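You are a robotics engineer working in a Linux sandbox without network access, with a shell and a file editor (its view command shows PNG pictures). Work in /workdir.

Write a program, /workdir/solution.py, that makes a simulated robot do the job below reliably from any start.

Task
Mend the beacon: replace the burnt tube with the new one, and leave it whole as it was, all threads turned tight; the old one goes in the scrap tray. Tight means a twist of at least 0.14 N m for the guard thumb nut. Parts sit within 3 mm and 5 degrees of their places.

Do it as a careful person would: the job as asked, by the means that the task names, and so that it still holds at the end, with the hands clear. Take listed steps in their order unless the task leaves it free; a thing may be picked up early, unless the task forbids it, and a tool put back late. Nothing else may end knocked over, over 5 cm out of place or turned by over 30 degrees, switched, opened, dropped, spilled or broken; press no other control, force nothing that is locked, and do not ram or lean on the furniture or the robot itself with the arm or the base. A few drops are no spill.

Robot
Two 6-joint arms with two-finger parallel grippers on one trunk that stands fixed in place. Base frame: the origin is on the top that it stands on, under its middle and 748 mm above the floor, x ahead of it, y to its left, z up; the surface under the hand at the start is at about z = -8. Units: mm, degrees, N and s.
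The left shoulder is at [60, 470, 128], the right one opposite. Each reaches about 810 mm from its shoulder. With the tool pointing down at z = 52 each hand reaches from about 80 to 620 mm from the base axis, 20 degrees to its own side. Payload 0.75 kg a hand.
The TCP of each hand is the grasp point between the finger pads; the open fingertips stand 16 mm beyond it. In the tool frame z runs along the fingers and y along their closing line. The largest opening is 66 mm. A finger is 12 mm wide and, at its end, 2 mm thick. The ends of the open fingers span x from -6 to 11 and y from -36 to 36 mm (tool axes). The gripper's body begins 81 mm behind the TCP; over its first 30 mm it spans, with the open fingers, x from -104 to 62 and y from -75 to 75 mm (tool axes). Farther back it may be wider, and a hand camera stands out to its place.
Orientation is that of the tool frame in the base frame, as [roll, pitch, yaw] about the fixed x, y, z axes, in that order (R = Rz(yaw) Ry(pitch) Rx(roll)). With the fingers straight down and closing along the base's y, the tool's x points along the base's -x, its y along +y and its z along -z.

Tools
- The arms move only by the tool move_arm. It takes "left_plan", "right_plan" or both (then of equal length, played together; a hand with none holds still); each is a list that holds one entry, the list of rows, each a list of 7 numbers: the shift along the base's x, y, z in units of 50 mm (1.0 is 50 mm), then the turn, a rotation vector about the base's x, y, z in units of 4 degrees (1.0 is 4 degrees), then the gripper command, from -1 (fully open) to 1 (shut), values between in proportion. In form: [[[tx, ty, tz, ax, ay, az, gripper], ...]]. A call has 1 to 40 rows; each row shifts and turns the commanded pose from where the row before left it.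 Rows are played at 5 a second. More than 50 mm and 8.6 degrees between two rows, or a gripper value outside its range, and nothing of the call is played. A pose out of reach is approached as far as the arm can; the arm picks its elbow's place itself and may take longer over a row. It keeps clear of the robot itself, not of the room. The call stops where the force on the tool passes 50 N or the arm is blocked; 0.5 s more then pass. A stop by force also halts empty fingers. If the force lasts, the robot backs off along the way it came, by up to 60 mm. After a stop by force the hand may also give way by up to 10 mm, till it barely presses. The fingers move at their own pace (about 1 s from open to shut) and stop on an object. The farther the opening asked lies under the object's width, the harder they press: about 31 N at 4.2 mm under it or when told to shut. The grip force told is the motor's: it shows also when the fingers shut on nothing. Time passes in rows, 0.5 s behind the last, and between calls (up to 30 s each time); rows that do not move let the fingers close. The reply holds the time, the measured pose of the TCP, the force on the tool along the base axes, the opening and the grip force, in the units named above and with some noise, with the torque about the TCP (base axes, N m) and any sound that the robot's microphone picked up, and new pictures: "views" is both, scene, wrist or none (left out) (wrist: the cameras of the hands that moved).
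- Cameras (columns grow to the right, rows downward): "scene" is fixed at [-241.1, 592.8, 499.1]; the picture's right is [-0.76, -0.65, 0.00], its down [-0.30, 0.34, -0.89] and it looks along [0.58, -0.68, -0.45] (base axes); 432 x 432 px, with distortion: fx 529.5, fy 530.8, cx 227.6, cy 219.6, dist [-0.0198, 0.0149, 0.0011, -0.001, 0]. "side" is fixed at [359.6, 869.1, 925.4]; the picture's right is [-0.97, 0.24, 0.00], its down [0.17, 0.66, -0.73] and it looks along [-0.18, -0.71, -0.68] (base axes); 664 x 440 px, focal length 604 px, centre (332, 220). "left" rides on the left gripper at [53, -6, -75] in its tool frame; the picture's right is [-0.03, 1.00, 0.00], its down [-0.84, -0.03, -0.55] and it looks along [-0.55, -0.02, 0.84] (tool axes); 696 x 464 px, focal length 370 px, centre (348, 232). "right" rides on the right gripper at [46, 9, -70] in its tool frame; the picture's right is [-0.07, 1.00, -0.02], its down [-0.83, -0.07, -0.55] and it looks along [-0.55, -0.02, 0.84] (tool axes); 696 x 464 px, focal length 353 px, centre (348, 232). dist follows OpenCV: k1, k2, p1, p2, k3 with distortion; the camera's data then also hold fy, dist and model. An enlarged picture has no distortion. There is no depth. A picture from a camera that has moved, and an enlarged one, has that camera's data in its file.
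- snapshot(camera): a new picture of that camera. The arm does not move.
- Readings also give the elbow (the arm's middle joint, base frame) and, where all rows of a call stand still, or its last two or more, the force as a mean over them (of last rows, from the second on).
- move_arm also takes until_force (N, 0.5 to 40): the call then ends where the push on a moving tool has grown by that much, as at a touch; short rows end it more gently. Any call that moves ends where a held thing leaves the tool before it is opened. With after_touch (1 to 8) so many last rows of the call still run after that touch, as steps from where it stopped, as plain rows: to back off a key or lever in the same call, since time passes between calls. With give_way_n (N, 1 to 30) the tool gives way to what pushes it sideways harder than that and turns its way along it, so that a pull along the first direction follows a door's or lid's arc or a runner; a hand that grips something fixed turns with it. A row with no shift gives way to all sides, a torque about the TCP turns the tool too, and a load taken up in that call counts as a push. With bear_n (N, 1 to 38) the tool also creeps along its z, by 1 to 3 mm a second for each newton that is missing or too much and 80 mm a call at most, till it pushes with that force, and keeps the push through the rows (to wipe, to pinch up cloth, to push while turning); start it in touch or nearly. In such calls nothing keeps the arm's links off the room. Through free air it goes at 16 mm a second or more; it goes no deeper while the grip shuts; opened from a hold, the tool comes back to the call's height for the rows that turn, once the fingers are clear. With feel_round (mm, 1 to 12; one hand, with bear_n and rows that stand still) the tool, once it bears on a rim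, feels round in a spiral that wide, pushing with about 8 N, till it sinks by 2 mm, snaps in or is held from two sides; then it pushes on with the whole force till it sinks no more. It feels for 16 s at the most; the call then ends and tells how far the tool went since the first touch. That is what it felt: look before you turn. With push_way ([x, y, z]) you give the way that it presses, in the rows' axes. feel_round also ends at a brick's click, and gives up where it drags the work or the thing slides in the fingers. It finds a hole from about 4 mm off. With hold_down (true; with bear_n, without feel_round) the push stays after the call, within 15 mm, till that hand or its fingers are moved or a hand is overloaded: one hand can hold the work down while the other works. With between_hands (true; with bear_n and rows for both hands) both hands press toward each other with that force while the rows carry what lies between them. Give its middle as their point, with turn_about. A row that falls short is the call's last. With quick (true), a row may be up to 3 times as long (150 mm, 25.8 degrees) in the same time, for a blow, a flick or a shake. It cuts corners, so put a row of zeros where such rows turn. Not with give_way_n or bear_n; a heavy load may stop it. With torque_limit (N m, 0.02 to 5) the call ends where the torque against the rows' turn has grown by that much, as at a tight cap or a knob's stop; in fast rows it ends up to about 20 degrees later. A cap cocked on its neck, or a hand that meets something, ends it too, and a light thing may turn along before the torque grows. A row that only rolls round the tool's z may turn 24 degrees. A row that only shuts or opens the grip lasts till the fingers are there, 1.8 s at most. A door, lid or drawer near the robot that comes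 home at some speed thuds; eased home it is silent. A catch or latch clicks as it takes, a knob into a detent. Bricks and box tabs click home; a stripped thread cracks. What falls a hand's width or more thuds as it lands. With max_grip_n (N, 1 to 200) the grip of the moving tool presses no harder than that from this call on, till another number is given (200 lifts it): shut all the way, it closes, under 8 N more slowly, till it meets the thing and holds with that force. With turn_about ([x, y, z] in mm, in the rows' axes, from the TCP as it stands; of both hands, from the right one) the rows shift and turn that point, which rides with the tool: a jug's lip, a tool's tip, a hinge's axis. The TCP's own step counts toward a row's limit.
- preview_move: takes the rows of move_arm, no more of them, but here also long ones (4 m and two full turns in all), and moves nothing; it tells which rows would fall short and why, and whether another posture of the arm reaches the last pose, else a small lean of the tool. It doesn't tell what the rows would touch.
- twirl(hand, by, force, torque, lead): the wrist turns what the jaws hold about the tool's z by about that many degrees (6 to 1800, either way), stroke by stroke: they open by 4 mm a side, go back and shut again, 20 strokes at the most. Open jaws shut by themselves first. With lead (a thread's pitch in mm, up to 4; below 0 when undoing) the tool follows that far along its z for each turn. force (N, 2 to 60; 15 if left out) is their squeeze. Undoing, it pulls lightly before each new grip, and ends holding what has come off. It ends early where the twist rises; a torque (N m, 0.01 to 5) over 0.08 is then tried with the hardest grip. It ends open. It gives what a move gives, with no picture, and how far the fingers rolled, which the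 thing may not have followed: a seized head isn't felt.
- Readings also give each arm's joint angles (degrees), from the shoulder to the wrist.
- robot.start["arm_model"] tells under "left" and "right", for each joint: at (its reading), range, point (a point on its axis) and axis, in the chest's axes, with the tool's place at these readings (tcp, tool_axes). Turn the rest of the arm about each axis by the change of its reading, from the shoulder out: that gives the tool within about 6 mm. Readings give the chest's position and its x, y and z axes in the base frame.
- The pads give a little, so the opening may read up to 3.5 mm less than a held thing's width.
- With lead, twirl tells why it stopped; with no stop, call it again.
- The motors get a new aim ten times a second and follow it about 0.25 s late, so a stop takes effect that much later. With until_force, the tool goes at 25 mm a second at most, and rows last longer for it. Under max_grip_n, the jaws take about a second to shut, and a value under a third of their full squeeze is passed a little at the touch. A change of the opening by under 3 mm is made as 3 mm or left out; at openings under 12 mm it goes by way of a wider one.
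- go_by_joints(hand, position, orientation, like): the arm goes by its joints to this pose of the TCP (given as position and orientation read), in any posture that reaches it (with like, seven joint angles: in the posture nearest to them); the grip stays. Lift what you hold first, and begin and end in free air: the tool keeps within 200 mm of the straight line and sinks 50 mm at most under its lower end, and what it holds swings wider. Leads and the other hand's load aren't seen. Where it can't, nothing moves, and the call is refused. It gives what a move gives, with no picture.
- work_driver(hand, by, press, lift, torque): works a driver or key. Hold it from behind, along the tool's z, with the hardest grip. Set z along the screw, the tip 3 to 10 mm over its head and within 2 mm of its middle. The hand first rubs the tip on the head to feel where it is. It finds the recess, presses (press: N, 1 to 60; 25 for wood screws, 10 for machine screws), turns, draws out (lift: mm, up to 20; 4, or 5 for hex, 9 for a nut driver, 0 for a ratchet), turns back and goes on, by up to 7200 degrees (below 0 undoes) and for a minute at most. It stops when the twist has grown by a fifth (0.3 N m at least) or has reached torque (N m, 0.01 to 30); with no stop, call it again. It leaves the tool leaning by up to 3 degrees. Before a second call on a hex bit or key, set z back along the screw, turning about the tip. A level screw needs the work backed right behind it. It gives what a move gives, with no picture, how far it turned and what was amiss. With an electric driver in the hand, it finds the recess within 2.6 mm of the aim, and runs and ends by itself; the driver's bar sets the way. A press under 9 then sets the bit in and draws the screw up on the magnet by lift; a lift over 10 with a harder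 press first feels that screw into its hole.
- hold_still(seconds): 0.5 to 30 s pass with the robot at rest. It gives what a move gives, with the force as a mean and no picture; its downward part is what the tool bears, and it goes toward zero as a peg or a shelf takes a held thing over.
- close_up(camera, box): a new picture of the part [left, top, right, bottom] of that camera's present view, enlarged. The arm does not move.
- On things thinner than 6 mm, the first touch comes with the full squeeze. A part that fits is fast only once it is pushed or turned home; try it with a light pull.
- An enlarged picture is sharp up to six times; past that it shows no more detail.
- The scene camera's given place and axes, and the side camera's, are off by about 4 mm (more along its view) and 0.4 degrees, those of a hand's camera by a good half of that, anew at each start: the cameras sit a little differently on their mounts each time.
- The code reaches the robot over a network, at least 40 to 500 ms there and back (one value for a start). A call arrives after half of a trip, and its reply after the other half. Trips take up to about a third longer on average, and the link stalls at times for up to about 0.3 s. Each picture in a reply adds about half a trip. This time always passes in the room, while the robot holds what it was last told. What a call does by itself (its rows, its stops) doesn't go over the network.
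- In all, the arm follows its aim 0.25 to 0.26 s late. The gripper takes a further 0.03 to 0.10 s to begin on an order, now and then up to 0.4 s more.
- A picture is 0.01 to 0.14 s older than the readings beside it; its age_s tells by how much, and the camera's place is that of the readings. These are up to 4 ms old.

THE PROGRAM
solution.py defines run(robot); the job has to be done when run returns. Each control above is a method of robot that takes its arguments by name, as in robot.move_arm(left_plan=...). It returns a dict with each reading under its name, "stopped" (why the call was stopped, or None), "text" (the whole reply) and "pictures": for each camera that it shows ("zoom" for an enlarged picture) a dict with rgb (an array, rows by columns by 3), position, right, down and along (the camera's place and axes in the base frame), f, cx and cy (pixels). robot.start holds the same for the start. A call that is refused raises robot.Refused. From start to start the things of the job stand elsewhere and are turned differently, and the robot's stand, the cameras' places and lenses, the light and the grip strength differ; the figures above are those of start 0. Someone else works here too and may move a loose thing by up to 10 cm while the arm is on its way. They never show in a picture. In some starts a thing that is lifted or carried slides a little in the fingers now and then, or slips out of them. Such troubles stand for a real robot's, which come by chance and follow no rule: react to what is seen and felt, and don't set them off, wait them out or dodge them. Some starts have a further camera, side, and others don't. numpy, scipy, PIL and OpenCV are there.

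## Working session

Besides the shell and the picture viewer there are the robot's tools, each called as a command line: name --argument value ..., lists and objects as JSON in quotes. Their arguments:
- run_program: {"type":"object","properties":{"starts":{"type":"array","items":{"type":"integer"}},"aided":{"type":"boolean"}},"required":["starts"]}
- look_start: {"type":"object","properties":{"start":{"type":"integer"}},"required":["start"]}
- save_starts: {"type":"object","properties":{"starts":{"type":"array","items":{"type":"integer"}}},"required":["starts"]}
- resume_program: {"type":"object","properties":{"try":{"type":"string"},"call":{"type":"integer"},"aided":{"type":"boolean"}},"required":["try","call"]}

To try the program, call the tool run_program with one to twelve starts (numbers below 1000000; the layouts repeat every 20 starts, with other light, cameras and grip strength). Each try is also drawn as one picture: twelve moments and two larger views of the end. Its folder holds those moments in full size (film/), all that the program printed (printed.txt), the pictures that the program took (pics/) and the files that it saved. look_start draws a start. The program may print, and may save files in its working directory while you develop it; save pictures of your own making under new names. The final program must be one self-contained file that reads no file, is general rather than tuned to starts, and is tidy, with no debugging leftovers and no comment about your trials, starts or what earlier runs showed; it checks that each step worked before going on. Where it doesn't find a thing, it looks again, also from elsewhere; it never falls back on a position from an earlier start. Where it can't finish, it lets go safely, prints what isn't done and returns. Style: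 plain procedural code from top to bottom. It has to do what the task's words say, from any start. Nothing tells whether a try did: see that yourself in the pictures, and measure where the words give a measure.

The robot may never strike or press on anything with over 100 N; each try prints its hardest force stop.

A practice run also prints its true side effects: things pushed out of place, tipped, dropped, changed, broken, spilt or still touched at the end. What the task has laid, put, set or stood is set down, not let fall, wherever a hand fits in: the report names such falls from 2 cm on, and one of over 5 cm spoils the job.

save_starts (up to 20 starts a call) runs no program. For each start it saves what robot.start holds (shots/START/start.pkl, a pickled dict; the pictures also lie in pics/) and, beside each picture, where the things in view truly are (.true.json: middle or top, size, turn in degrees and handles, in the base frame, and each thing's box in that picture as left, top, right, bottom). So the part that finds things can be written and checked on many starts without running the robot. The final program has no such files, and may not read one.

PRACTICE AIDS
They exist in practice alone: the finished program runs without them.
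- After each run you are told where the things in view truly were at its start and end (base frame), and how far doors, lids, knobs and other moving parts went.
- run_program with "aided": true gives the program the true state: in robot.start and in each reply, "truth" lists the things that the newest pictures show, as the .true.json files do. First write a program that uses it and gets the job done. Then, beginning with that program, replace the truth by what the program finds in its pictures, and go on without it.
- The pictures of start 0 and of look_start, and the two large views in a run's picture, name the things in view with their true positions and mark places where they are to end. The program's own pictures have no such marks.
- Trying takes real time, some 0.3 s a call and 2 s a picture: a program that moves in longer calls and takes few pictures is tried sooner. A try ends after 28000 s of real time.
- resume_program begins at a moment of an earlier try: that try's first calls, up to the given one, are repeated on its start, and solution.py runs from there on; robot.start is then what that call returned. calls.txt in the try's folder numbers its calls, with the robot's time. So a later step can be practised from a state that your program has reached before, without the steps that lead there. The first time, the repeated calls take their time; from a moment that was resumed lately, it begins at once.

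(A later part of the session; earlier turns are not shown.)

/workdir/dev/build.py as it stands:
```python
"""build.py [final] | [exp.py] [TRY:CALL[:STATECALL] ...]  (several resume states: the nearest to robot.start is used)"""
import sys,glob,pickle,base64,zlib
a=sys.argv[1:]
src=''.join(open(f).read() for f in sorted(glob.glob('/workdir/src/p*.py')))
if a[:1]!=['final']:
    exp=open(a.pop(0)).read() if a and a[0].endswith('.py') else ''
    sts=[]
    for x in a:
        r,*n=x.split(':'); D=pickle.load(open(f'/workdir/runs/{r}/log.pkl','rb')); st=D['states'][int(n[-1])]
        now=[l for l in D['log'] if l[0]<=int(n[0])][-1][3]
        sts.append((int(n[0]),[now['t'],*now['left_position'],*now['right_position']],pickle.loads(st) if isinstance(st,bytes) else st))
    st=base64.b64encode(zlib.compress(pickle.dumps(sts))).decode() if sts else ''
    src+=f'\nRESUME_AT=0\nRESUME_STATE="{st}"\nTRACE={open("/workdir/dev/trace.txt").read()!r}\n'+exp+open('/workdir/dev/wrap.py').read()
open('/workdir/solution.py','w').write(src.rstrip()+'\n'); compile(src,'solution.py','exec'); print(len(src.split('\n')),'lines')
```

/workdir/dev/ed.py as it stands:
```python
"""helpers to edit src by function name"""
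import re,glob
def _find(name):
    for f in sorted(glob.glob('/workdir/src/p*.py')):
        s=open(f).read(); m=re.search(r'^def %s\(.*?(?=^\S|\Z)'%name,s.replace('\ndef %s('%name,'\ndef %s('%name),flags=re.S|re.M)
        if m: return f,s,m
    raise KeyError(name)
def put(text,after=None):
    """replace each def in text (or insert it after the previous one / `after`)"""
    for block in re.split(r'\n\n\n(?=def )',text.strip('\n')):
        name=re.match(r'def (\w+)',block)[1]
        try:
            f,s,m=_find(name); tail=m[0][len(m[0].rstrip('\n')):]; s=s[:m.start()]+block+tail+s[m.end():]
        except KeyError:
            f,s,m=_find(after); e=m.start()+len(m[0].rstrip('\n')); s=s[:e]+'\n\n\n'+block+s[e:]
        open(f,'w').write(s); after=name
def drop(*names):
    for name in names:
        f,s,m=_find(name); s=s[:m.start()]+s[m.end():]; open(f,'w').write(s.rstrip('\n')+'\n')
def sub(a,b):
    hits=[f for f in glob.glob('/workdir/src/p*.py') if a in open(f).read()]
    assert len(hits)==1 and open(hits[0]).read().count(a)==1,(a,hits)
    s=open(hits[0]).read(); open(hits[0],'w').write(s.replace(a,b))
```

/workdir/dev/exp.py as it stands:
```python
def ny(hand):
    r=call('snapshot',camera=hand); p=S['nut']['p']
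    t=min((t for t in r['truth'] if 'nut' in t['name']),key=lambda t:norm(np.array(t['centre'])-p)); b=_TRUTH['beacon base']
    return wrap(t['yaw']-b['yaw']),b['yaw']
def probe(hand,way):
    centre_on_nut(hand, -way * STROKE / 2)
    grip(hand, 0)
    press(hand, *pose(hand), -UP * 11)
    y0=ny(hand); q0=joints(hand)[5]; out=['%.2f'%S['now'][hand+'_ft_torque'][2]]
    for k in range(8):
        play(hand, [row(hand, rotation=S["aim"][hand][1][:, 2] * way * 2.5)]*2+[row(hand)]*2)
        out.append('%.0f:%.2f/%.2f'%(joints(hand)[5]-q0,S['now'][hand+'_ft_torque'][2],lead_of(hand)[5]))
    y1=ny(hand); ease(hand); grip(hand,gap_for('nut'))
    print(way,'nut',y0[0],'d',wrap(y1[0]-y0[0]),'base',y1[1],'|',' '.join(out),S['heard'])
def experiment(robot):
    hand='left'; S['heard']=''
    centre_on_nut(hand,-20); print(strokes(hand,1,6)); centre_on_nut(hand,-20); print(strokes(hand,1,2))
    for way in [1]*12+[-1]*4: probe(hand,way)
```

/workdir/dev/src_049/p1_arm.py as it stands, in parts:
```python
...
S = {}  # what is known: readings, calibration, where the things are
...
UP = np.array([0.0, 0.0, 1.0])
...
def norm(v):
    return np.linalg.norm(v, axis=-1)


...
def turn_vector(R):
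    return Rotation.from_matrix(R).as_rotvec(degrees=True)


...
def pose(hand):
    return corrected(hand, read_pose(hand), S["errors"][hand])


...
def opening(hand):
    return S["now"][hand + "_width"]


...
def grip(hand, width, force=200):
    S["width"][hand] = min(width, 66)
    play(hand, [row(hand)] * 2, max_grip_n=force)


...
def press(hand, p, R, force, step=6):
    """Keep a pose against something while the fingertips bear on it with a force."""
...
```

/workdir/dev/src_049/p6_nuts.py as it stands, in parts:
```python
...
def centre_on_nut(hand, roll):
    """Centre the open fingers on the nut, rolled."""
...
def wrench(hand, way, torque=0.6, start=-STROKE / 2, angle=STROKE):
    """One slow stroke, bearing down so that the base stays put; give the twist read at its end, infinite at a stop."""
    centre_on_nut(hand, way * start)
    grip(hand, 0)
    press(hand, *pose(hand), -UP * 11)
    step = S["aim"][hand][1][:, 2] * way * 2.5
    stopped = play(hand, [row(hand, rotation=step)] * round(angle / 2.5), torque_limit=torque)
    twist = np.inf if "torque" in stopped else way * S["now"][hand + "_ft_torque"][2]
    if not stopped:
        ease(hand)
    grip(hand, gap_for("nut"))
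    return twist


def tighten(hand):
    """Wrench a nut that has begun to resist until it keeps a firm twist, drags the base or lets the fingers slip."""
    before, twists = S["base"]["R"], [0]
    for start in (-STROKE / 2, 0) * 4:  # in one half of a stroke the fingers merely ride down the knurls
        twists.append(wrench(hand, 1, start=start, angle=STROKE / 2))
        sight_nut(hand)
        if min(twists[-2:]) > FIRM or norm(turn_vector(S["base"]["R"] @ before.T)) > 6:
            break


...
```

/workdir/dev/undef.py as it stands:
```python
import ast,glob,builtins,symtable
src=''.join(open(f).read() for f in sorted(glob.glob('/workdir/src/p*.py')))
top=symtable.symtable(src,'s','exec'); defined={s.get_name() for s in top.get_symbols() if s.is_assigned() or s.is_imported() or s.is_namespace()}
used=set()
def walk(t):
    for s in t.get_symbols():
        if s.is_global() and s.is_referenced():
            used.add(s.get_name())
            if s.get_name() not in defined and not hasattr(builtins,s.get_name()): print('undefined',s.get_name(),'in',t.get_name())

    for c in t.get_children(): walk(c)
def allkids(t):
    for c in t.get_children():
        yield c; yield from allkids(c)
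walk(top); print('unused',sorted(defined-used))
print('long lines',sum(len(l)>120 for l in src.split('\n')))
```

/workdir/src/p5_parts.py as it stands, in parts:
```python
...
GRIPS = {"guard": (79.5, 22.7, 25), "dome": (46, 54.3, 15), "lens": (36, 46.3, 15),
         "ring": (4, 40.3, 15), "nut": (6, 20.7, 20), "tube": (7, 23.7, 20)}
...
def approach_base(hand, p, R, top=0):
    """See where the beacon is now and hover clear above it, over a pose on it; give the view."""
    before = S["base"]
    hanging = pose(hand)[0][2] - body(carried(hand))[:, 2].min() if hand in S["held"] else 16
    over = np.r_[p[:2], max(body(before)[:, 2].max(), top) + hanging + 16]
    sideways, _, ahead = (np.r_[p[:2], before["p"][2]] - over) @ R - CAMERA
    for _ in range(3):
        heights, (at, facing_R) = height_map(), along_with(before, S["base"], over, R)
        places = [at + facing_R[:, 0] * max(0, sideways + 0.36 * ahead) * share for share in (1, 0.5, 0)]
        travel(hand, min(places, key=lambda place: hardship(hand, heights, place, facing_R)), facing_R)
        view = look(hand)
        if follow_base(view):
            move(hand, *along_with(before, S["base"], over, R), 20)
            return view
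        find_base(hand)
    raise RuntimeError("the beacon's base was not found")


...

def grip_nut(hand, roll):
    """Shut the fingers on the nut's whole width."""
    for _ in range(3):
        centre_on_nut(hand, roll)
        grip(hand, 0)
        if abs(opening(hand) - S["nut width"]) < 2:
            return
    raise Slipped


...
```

```bash
cd /workdir; python - <<'E'
import sys; sys.path.insert(0,'dev')
from ed import *
drop('grip_nut')
sub('''    centre_on_nut(hand, way * start)
    grip(hand, 0)
    press(hand, *pose(hand), -UP * 11)
''','''    for _ in range(3):
        centre_on_nut(hand, way * start)
        grip(hand, 0)
        if -3.3 < opening(hand) - GRIPS["nut"][1] * S["size"] < 0.8:
            break
    press(hand, *pose(hand), -UP * 11)
''')
sub('''norm(turn_vector(S["base"]["R"] @ before.T)) > 6:''','''turn_vector(before @ S["base"]["R"].T)[2] > 6:''')
E
python dev/undef.py; python dev/build.py
```

```text
unused ['bar', 'run']
long lines 0
2203 lines
```

run_program --starts '[81,82,83,84,85,86,88,91,93,94,97,98]' --aided true

```text
start 81: the program ran to its end; ended at 1825 s after 1331 calls; force stops 0; side effects: none; picture: runs/050_start81/film.png
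truly, at the start (base frame, mm): beacon base middle [228.0, -30.0, 27.0], turned -59.0 degrees; new tube middle [283.0, 100.0, 14.0], turned -36.0 degrees; amber dome middle [228.0, -30.0, 69.0], turned -59.0 degrees; wire guard middle [228.0, -30.0, 82.0], turned -59.0 degrees; guard thumb nut middle [199.0, 20.0, 46.0], turned -59.0 degrees; guard thumb nut middle [258.0, -80.0, 46.0], turned -59.0 degrees; scrap top [277.0, -273.0, 3.0], turned -95.0 degrees; leaflet middle [478.0, 108.0, 141.0], turned -92.0 degrees; scrap tray middle [277.0, -273.0, 16.0], turned -95.0 degrees; spare tube holder middle [266.0, 338.0, 9.0], turned -55.0 degrees; alarm clock middle [495.0, -515.0, 72.0], turned -116.0 degrees
truly, at the end (base frame, mm): beacon base middle [230.0, -27.0, 27.0], turned -37.0 degrees; new tube middle [230.0, -27.0, 52.0], turned -37.0 degrees; reflector ring middle [229.0, -27.0, 43.0], turned -37.0 degrees; amber dome middle [229.0, -26.0, 69.0], turned -38.0 degrees; wire guard middle [230.0, -27.0, 82.0], turned -38.0 degrees; guard thumb nut middle [184.0, 8.0, 46.0], turned -9.0 degrees; guard thumb nut middle [276.0, -62.0, 46.0], turned -143.0 degrees; burnt tube middle [262.0, -270.0, 18.0], turned 130.0 degrees; scrap top [277.0, -273.0, 3.0], turned -95.0 degrees; scrap tray middle [277.0, -273.0, 16.0], turned -95.0 degrees; spare tube holder middle [266.0, 338.0, 9.0], turned -55.0 degrees; fuse bin middle [444.0, 512.0, 64.0], turned -108.0 degrees; alarm clock middle [495.0, -515.0, 72.0], turned -116.0 degrees; leaflet middle [478.0, 108.0, 141.0], turned -92.0 degrees

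start 82: the program ran to its end; ended at 1131 s after 700 calls; force stops 0; side effects: none; picture: runs/050_start82/film.png
truly, at the start (base frame, mm): beacon base middle [157.0, 206.0, 25.0], turned -96.0 degrees; new tube middle [434.0, 439.0, 13.0], turned -145.0 degrees; amber dome middle [157.0, 206.0, 67.0], turned -96.0 degrees; wire guard middle [157.0, 206.0, 80.0], turned -96.0 degrees; guard thumb nut middle [163.0, 263.0, 46.0], turned 36.0 degrees; guard thumb nut middle [152.0, 148.0, 46.0], turned 144.0 degrees; scrap top [406.0, -192.0, 2.0], turned -71.0 degrees; spare tube holder middle [334.0, 418.0, 7.0], turned -121.0 degrees; alarm clock middle [652.0, -440.0, 75.0], turned -127.0 degrees; scrap tray middle [406.0, -192.0, 17.0], turned -71.0 degrees; fuse bin middle [490.0, 631.0, 65.0], turned -90.0 degrees; leaflet middle [521.0, 130.0, 134.0], turned -86.0 degrees
truly, at the end (base frame, mm): beacon base middle [168.0, 202.0, 25.0], turned -94.0 degrees; new tube middle [168.0, 202.0, 50.0], turned -94.0 degrees; reflector ring middle [168.0, 201.0, 41.0], turned -95.0 degrees; amber dome middle [251.0, 50.0, 34.0], turned -101.0 degrees; wire guard middle [-3.0, 235.0, 43.0], turned -95.0 degrees; guard thumb nut middle [282.0, 247.0, 5.0], turned 19.0 degrees; guard thumb nut middle [265.0, 127.0, 5.0], turned -118.0 degrees; burnt tube middle [410.0, -188.0, 29.0], turned 76.0 degrees; scrap top [406.0, -192.0, 2.0], turned -71.0 degrees; spare tube holder middle [334.0, 418.0, 7.0], turned -121.0 degrees; scrap tray middle [406.0, -192.0, 17.0], turned -71.0 degrees; leaflet middle [521.0, 130.0, 134.0], turned -86.0 degrees; fuse bin middle [490.0, 631.0, 65.0], turned -90.0 degrees; alarm clock middle [652.0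, -440.0, 75.0], turned -127.0 degrees
Stopped: the lens was not found. Not done: put on the lens; put on the dome; put on the guard; turn the first nut tight; turn the second nut tight

start 83: the program ran to its end; ended at 1610 s after 1198 calls; force stops 0; side effects: none; picture: runs/050_start83/film.png
truly, at the start (base frame, mm): beacon base middle [241.0, 7.0, 22.0], turned -76.0 degrees; new tube middle [167.0, 279.0, 9.0], turned -135.0 degrees; amber dome middle [241.0, 6.0, 66.0], turned -76.0 degrees; wire guard middle [241.0, 7.0, 79.0], turned -76.0 degrees; guard thumb nut middle [226.0, 65.0, 44.0], turned 96.0 degrees; guard thumb nut middle [255.0, -51.0, 44.0], turned -10.0 degrees; scrap top [284.0, -259.0, -2.0], turned -95.0 degrees; leaflet middle [469.0, 81.0, 121.0], turned -99.0 degrees; scrap tray middle [284.0, -259.0, 13.0], turned -95.0 degrees; spare tube holder middle [304.0, 351.0, 33.0], turned -93.0 degrees
truly, at the end (base frame, mm): beacon base middle [238.0, 17.0, 22.0], turned -80.0 degrees; new tube middle [238.0, 17.0, 48.0], turned -80.0 degrees; amber dome middle [238.0, 17.0, 66.0], turned -79.0 degrees; wire guard middle [238.0, 17.0, 79.0], turned -80.0 degrees; guard thumb nut middle [227.0, 75.0, 43.0], turned 18.0 degrees; guard thumb nut middle [249.0, -42.0, 43.0], turned 98.0 degrees; burnt tube middle [282.0, -254.0, 25.0], turned 95.0 degrees; scrap top [284.0, -259.0, -2.0], turned -95.0 degrees; spare tube holder middle [304.0, 351.0, 33.0], turned -93.0 degrees; scrap tray middle [284.0, -259.0, 13.0], turned -95.0 degrees; alarm clock middle [431.0, -556.0, 73.0], turned -159.0 degrees; fuse bin middle [537.0, 514.0, 54.0], turned -95.0 degrees; leaflet middle [469.0, 81.0, 121.0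], turned -99.0 degrees

start 84: the program ran to its end; ended at 1885 s after 1222 calls; force stops 0; side effects: none; picture: runs/050_start84/film.png
truly, at the start (base frame, mm): beacon base middle [151.0, 179.0, 25.0], turned -29.0 degrees; new tube middle [275.0, 251.0, 12.0], turned -80.0 degrees; amber dome middle [151.0, 179.0, 68.0], turned -29.0 degrees; wire guard middle [151.0, 179.0, 81.0], turned -29.0 degrees; guard thumb nut middle [100.0, 207.0, 46.0], turned -173.0 degrees; guard thumb nut middle [202.0, 150.0, 46.0], turned 95.0 degrees; scrap top [354.0, -195.0, 1.0], turned -94.0 degrees; spare tube holder middle [247.0, 396.0, 7.0], turned -123.0 degrees; alarm clock middle [662.0, -427.0, 71.0], turned -59.0 degrees; leaflet middle [463.0, 181.0, 126.0], turned -75.0 degrees; scrap tray middle [354.0, -195.0, 15.0], turned -94.0 degrees; fuse bin middle [355.0, 619.0, 58.0], turned -77.0 degrees
truly, at the end (base frame, mm): beacon base middle [161.0, 181.0, 25.0], turned -27.0 degrees; new tube middle [161.0, 181.0, 50.0], turned -27.0 degrees; amber dome middle [163.0, 181.0, 68.0], turned -25.0 degrees; wire guard middle [162.0, 181.0, 81.0], turned -26.0 degrees; guard thumb nut middle [109.0, 208.0, 45.0], turned 84.0 degrees; guard thumb nut middle [214.0, 155.0, 45.0], turned 154.0 degrees; burnt tube middle [357.0, -189.0, 28.0], turned 91.0 degrees; scrap top [354.0, -195.0, 1.0], turned -94.0 degrees; spare tube holder middle [247.0, 396.0, 7.0], turned -123.0 degrees; leaflet middle [463.0, 181.0, 126.0], turned -75.0 degrees; scrap tray middle [354.0, -195.0, 15.0], turned -94.0 degrees; fuse bin middle [355.0, 619.0, 58.0], turned -77.0 degrees

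start 85: the program ran to its end; ended at 1635 s after 1211 calls; force stops 0; side effects: none; picture: runs/050_start85/film.png
truly, at the start (base frame, mm): beacon base middle [249.0, 62.0, 20.0], turned -127.0 degrees; new tube middle [405.0, 136.0, 8.0], turned -33.0 degrees; amber dome middle [249.0, 62.0, 64.0], turned -127.0 degrees; wire guard middle [249.0, 62.0, 77.0], turned -128.0 degrees; guard thumb nut middle [286.0, 109.0, 42.0], turned 128.0 degrees; guard thumb nut middle [213.0, 15.0, 42.0], turned 9.0 degrees; scrap top [362.0, -290.0, -4.0], turned -95.0 degrees; spare tube holder middle [392.0, 253.0, 2.0], turned -88.0 degrees; scrap tray middle [362.0, -290.0, 10.0], turned -95.0 degrees; leaflet middle [577.0, 49.0, 117.0], turned -87.0 degrees
truly, at the end (base frame, mm): beacon base middle [251.0, 59.0, 20.0], turned -111.0 degrees; new tube middle [251.0, 59.0, 46.0], turned -111.0 degrees; amber dome middle [252.0, 59.0, 64.0], turned -111.0 degrees; wire guard middle [251.0, 58.0, 77.0], turned -112.0 degrees; guard thumb nut middle [273.0, 114.0, 41.0], turned -38.0 degrees; guard thumb nut middle [230.0, 3.0, 41.0], turned -110.0 degrees; burnt tube middle [364.0, -280.0, 23.0], turned -20.0 degrees; scrap top [363.0, -289.0, -4.0], turned -95.0 degrees; scrap tray middle [363.0, -289.0, 10.0], turned -95.0 degrees; spare tube holder middle [392.0, 253.0, 2.0], turned -88.0 degrees

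start 86: the program ran to its end; ended at 1722 s after 1124 calls; force stops 0; side effects: none; picture: runs/050_start86/film.png
truly, at the start (base frame, mm): beacon base middle [175.0, 117.0, 25.0], turned -92.0 degrees; new tube middle [342.0, 325.0, 12.0], turned 132.0 degrees; amber dome middle [176.0, 117.0, 69.0], turned -92.0 degrees; wire guard middle [175.0, 117.0, 82.0], turned -92.0 degrees; guard thumb nut middle [177.0, 177.0, 46.0], turned -92.0 degrees; guard thumb nut middle [172.0, 57.0, 47.0], turned 20.0 degrees; scrap top [215.0, -211.0, 0.0], turned 97.0 degrees; alarm clock middle [464.0, -557.0, 73.0], turned -57.0 degrees; leaflet middle [453.0, -165.0, 128.0], turned -101.0 degrees; spare tube holder middle [335.0, 176.0, 6.0], turned -125.0 degrees; scrap tray middle [215.0, -211.0, 14.0], turned 97.0 degrees; fuse bin middle [519.0, 437.0, 54.0], turned -85.0 degrees
truly, at the end (base frame, mm): beacon base middle [214.0, 105.0, 25.0], turned -151.0 degrees; new tube middle [214.0, 105.0, 51.0], turned -151.0 degrees; amber dome middle [214.0, 104.0, 69.0], turned -150.0 degrees; wire guard middle [213.0, 104.0, 82.0], turned -151.0 degrees; guard thumb nut middle [267.0, 134.0, 46.0], turned -170.0 degrees; guard thumb nut middle [162.0, 75.0, 46.0], turned 118.0 degrees; burnt tube middle [217.0, -205.0, 28.0], turned 135.0 degrees; scrap top [215.0, -210.0, 0.0], turned 97.0 degrees; leaflet middle [453.0, -165.0, 128.0], turned -101.0 degrees; scrap tray middle [215.0, -210.0, 14.0], turned 97.0 degrees; fuse bin middle [519.0, 437.0, 54.0], turned -85.0 degrees; spare tube holder middle [336.0, 176.0, 6.0], turned -126.0 degrees; alarm clock middle [464.0, -557.0, 73.0], turned -57.0 degrees

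start 88: the program ran to its end; ended at 2066 s after 1201 calls; force stops 0; side effects: none; picture: runs/050_start88/film.png
truly, at the start (base frame, mm): beacon base middle [245.0, 81.0, 18.0], turned -133.0 degrees; new tube middle [259.0, 220.0, 6.0], turned 60.0 degrees; amber dome middle [245.0, 81.0, 60.0], turned -133.0 degrees; wire guard middle [245.0, 81.0, 73.0], turned -133.0 degrees; guard thumb nut middle [285.0, 123.0, 38.0], turned -133.0 degrees; guard thumb nut middle [205.0, 39.0, 39.0], turned 12.0 degrees; scrap top [359.0, -204.0, -5.0], turned -88.0 degrees; leaflet middle [550.0, 124.0, 128.0], turned -94.0 degrees; scrap tray middle [359.0, -204.0, 10.0], turned -88.0 degrees; spare tube holder middle [374.0, 439.0, 0.0], turned -133.0 degrees; fuse bin middle [534.0, 586.0, 49.0], turned -48.0 degrees
truly, at the end (base frame, mm): beacon base middle [247.0, 79.0, 18.0], turned -136.0 degrees; new tube middle [247.0, 79.0, 43.0], turned -136.0 degrees; amber dome middle [246.0, 80.0, 60.0], turned -136.0 degrees; wire guard middle [247.0, 78.0, 73.0], turned -136.0 degrees; guard thumb nut middle [289.0, 119.0, 38.0], turned 153.0 degrees; guard thumb nut middle [205.0, 39.0, 38.0], turned 89.0 degrees; burnt tube middle [358.0, -186.0, 22.0], turned 69.0 degrees; scrap top [362.0, -201.0, -5.0], turned -88.0 degrees; spare tube holder middle [374.0, 439.0, 0.0], turned -133.0 degrees; scrap tray middle [362.0, -201.0, 10.0], turned -88.0 degrees; leaflet middle [550.0, 124.0, 128.0], turned -94.0 degrees; alarm clock middle [633.0, -384.0, 71.0], turned -93.0 degrees

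start 91: the program ran to its end; ended at 1620 s after 1082 calls; force stops 0; side effects: none; picture: runs/050_start91/film.png
truly, at the start (base frame, mm): beacon base middle [186.0, 166.0, 24.0], turned -29.0 degrees; new tube middle [336.0, 206.0, 11.0], turned 32.0 degrees; amber dome middle [186.0, 166.0, 67.0], turned -29.0 degrees; wire guard middle [186.0, 166.0, 81.0], turned -29.0 degrees; guard thumb nut middle [134.0, 195.0, 46.0], turned 172.0 degrees; guard thumb nut middle [238.0, 137.0, 45.0], turned 85.0 degrees; scrap top [249.0, -52.0, 0.0], turned -121.0 degrees; alarm clock middle [438.0, -503.0, 68.0], turned -100.0 degrees; spare tube holder middle [365.0, 357.0, 6.0], turned -71.0 degrees; fuse bin middle [562.0, 530.0, 59.0], turned -97.0 degrees
truly, at the end (base frame, mm): beacon base middle [186.0, 170.0, 24.0], turned -20.0 degrees; new tube middle [186.0, 170.0, 50.0], turned -20.0 degrees; amber dome middle [186.0, 171.0, 67.0], turned -23.0 degrees; wire guard middle [185.0, 170.0, 81.0], turned -20.0 degrees; guard thumb nut middle [130.0, 190.0, 45.0], turned -163.0 degrees; guard thumb nut middle [241.0, 149.0, 45.0], turned -63.0 degrees; burnt tube middle [253.0, -69.0, 16.0], turned -171.0 degrees; scrap top [249.0, -52.0, 0.0], turned -121.0 degrees; spare tube holder middle [365.0, 357.0, 6.0], turned -71.0 degrees; alarm clock middle [438.0, -503.0, 68.0], turned -100.0 degrees; fuse bin middle [562.0, 530.0, 59.0], turned -97.0 degrees; scrap tray middle [249.0, -52.0, 13.0], turned -121.0 degrees

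start 93: the program ran to its end; ended at 1843 s after 1312 calls; force stops 0; side effects: none; picture: runs/050_start93/film.png
truly, at the start (base frame, mm): beacon base middle [201.0, 54.0, 25.0], turned -129.0 degrees; new tube middle [184.0, 321.0, 12.0], turned 40.0 degrees; amber dome middle [201.0, 54.0, 69.0], turned -129.0 degrees; wire guard middle [201.0, 54.0, 83.0], turned -129.0 degrees; guard thumb nut middle [239.0, 101.0, 46.0], turned -129.0 degrees; guard thumb nut middle [163.0, 7.0, 46.0], turned -129.0 degrees; scrap top [381.0, -252.0, 1.0], turned -86.0 degrees; leaflet middle [567.0, -15.0, 135.0], turned -94.0 degrees; scrap tray middle [381.0, -252.0, 15.0], turned -86.0 degrees; spare tube holder middle [452.0, 353.0, 36.0], turned -52.0 degrees
truly, at the end (base frame, mm): beacon base middle [188.0, 62.0, 25.0], turned -113.0 degrees; new tube middle [188.0, 62.0, 51.0], turned -113.0 degrees; amber dome middle [189.0, 63.0, 69.0], turned -115.0 degrees; wire guard middle [188.0, 61.0, 83.0], turned -113.0 degrees; guard thumb nut middle [211.0, 117.0, 46.0], turned -127.0 degrees; guard thumb nut middle [164.0, 7.0, 46.0], turned 77.0 degrees; burnt tube middle [382.0, -247.0, 28.0], turned -20.0 degrees; scrap top [381.0, -252.0, 1.0], turned -86.0 degrees; spare tube holder middle [452.0, 353.0, 36.0], turned -52.0 degrees; scrap tray middle [381.0, -252.0, 15.0], turned -86.0 degrees; alarm clock middle [522.0, -498.0, 70.0], turned -89.0 degrees; fuse bin middle [605.0, 526.0, 61.0], turned -44.0 degrees

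start 94: the program ran to its end; ended at 1840 s after 1306 calls; force stops 0; side effects: none; picture: runs/050_start94/film.png
truly, at the start (base frame, mm): beacon base middle [297.0, 183.0, 24.0], turned -96.0 degrees; new tube middle [374.0, -52.0, 11.0], turned -76.0 degrees; amber dome middle [296.0, 184.0, 69.0], turned -101.0 degrees; wire guard middle [297.0, 183.0, 83.0], turned -96.0 degrees; guard thumb nut middle [303.0, 245.0, 47.0], turned 127.0 degrees; guard thumb nut middle [291.0, 122.0, 45.0], turned -96.0 degrees; scrap top [305.0, -173.0, -2.0], turned -64.0 degrees; spare tube holder middle [478.0, 242.0, 5.0], turned -123.0 degrees; fuse bin middle [613.0, 464.0, 56.0], turned -91.0 degrees; alarm clock middle [546.0, -604.0, 67.0], turned -112.0 degrees; scrap tray middle [305.0, -173.0, 11.0], turned -64.0 degrees
truly, at the end (base frame, mm): beacon base middle [311.0, 179.0, 24.0], turned -103.0 degrees; new tube middle [311.0, 179.0, 50.0], turned -103.0 degrees; amber dome middle [310.0, 178.0, 69.0], turned -110.0 degrees; wire guard middle [311.0, 179.0, 83.0], turned -104.0 degrees; guard thumb nut middle [325.0, 239.0, 45.0], turned 9.0 degrees; guard thumb nut middle [297.0, 119.0, 45.0], turned 3.0 degrees; scrap top [305.0, -173.0, -2.0], turned -64.0 degrees; scrap tray middle [305.0, -173.0, 11.0], turned -64.0 degrees; spare tube holder middle [478.0, 242.0, 5.0], turned -123.0 degrees; leaflet middle [576.0, -124.0, 125.0], turned -103.0 degrees; fuse bin middle [613.0, 464.0, 56.0], turned -91.0 degrees

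start 97: the program ran to its end; ended at 1865 s after 1263 calls; force stops 0; side effects: none; picture: runs/050_start97/film.png
truly, at the start (base frame, mm): beacon base middle [252.0, -43.0, 23.0], turned -84.0 degrees; new tube middle [142.0, 142.0, 10.0], turned 124.0 degrees; amber dome middle [252.0, -43.0, 67.0], turned -84.0 degrees; wire guard middle [252.0, -43.0, 80.0], turned -84.0 degrees; guard thumb nut middle [246.0, 17.0, 46.0], turned -19.0 degrees; guard thumb nut middle [258.0, -102.0, 45.0], turned -142.0 degrees; scrap top [343.0, -207.0, -1.0], turned -78.0 degrees; scrap tray middle [343.0, -207.0, 12.0], turned -78.0 degrees; leaflet middle [472.0, 129.0, 132.0], turned -87.0 degrees; alarm clock middle [516.0, -434.0, 71.0], turned -66.0 degrees; spare tube holder middle [293.0, 387.0, 5.0], turned -80.0 degrees
truly, at the end (base frame, mm): beacon base middle [288.0, -32.0, 23.0], turned -56.0 degrees; new tube middle [288.0, -32.0, 49.0], turned -56.0 degrees; amber dome middle [289.0, -32.0, 67.0], turned -54.0 degrees; wire guard middle [288.0, -32.0, 80.0], turned 124.0 degrees; guard thumb nut middle [254.0, 18.0, 44.0], turned 87.0 degrees; guard thumb nut middle [321.0, -81.0, 44.0], turned -60.0 degrees; burnt tube middle [340.0, -200.0, 26.0], turned 81.0 degrees; scrap top [343.0, -206.0, -1.0], turned -78.0 degrees; spare tube holder middle [293.0, 387.0, 5.0], turned -80.0 degrees; scrap tray middle [343.0, -206.0, 12.0], turned -78.0 degrees; alarm clock middle [516.0, -434.0, 71.0], turned -66.0 degrees; leaflet middle [472.0, 129.0, 132.0], turned -87.0 degrees; fuse bin middle [434.0, 599.0, 56.0], turned -57.0 degrees

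start 98: the program ran to its end; ended at 2329 s after 1347 calls; force stops 0; side effects: none; picture: runs/050_start98/film.png
truly, at the start (base frame, mm): beacon base middle [208.0, 59.0, 23.0], turned -45.0 degrees; new tube middle [388.0, 45.0, 11.0], turned -44.0 degrees; amber dome middle [208.0, 59.0, 65.0], turned -45.0 degrees; wire guard middle [208.0, 59.0, 78.0], turned -45.0 degrees; guard thumb nut middle [168.0, 100.0, 43.0], turned -45.0 degrees; guard thumb nut middle [249.0, 18.0, 43.0], turned -45.0 degrees; scrap top [318.0, -140.0, 0.0], turned -84.0 degrees; scrap tray middle [318.0, -140.0, 14.0], turned -84.0 degrees; spare tube holder middle [309.0, 200.0, 33.0], turned -18.0 degrees; leaflet middle [579.0, -47.0, 135.0], turned -90.0 degrees; fuse bin middle [543.0, 412.0, 62.0], turned -87.0 degrees
truly, at the end (base frame, mm): beacon base middle [215.0, 64.0, 23.0], turned -44.0 degrees; new tube middle [215.0, 64.0, 48.0], turned -44.0 degrees; amber dome middle [216.0, 66.0, 65.0], turned -41.0 degrees; wire guard middle [216.0, 64.0, 78.0], turned -44.0 degrees; guard thumb nut middle [174.0, 104.0, 43.0], turned -137.0 degrees; guard thumb nut middle [256.0, 24.0, 43.0], turned -36.0 degrees; burnt tube middle [309.0, -123.0, 26.0], turned 92.0 degrees; scrap top [319.0, -139.0, 0.0], turned -84.0 degrees; spare tube holder middle [309.0, 200.0, 33.0], turned -18.0 degrees; fuse bin middle [543.0, 412.0, 62.0], turned -87.0 degrees; scrap tray middle [319.0, -139.0, 14.0], turned -84.0 degrees
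```

```bash
cd /workdir; grep -v "sink\|wrench\|spin" runs/050_start82/say.txt | cut -c1-170 | tail -60
```

```text
[113 186s]   stand_up(left new tube) -> <tube [301.1 187.8   7.1] yaw 148.9 tilt 0.1 m 0.73>
[113 186s]   choose_stance(60) -> left
[113 186s] MARK take_off(left first nut 60)
[117 193s]   sight_on_beacon(left nut 60) -> <nut [150.9 150.7  35.9] yaw -94.9 tilt 0.1 m 0.90>
[198 365s]   lift_nut(left first nut) -> True
[198 365s]   turn_off(left first nut <nut [150.9 150.7  35.9] yaw -94.9 tilt 0.1 m 0.90>) -> True
[213 382s]   take_off(left first nut 60) -> None
[213 382s]   choose_stance(-60) -> left
[213 382s] MARK take_off(left second nut -60)
[217 388s]   sight_on_beacon(left nut -60) -> <nut [160.9 260.5  35.9] yaw -89.6 tilt 0.0 m 0.86>
[250 462s]   !  stopped in row 21 (left hand): the held thing left the tool; the comma [0.07, 0.01]
[264 503s]   !  stopped in row 27 (left hand): the held thing left the tool; the comma [-0.12, -0.02]
[271 510s]   !  stopped in row 3 (left hand): the held thing left the tool; the comman [-0.1, -0.04]
[315 599s]   lift_nut(left second nut) -> True
[315 599s]   turn_off(left second nut <nut [160.9 260.5  35.9] yaw -89.6 tilt 0.0 m 0.86>) -> True
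[329 615s]   take_off(left second nut -60) -> None
[329 615s] MARK take_off(left guard)
[334 623s]   sight_on_beacon(left guard 0) -> <guard [166.6 205.   33.7] yaw -93.6 tilt 0.1 m 0.71>
[362 653s]   take_off(left guard) -> None
[362 653s] MARK take_off(left dome)
[366 659s]   sight_on_beacon(left dome 0) -> <dome [165.6 205.   29.1] yaw -93.0 tilt 0.4 m 0.85>
[395 690s]   take_off(left dome) -> None
[395 690s] MARK take_off(left lens)
[399 696s]   sight_on_beacon(left lens 0) -> <lens [165.9 204.8  29. ] yaw -93.1 tilt 0.1 m 0.92>
[426 725s]   take_off(left lens) -> None
[426 725s] MARK take_off(left ring)
[430 730s]   sight_on_beacon(left ring 0) -> <ring [166.9 204.2  32.2] yaw -93.1 tilt 0.2 m 0.68>
[458 760s]   take_off(left ring) -> None
[458 760s] MARK scrap_tube()
[458 760s] MARK pull_tube()
[502 822s]   ! pop  [-0.01, -0.03]
[503 823s]   tug(([166.78 193.76  51.54] A) ([170.4  219.75  45.08] A) [-0.26 -0.97  0.  ]) -> True
[507 831s]   pull_tube() -> True
[509 838s]   find_tray(right) -> ({..})
[526 858s]   find_tray(right) -> ({..} {..})
[526 858s]   scrap_tube() -> None
[526 858s] MARK put_on(left new tube)
[526 858s] MARK stand_up(left new tube)
[530 865s]   look_closely(left new tube) -> <tube [301.  187.7   7.2] yaw 148.9 tilt 0.1 m 0.73>
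[530 865s]   find(left new tube) -> <tube [301.  187.7   7.2] yaw 148.9 tilt 0.1 m 0.73>
[530 865s]   stand_up(left new tube) -> <tube [301.  187.7   7.2] yaw 148.9 tilt 0.1 m 0.73>
[566 903s]   ! snap  [-0.01, 0.08]
[569 906s]   push_home(left) -> None
[576 914s]   sight_on_beacon(left tube 0) -> <tube [166.7 204.8  29.1] yaw -93.1 tilt 1.0 m 0.80>
[576 914s]   put_on(left new tube) -> None
[576 914s] MARK put_on(left ring)
[629 966s]   sight_on_beacon(left ring 0) -> <ring [166.5 204.3  31.9] yaw -93.1 tilt 0.2 m 0.78>
[629 966s]   put_on(left ring) -> None
[629 966s] MARK put_on(left lens)
[633 971s] MARK stand_up(left lens)
[636 975s]   look_closely(left lens) -> None
[640 986s]   look_closely(left lens) -> None
[646 1007s]   look_closely(left lens) -> None
[675 1072s]   look_closely(left lens) -> None
[681 1086s]   look_closely(left lens) -> None
[687 1099s]   look_closely(left lens) -> None
[693 1112s]   look_closely(left lens) -> None
[699 1125s]   look_closely(left lens) -> None
[700 1131s] MARK end
[700 1131s] real 1123.6031575202942 cpu 168.212281331
```

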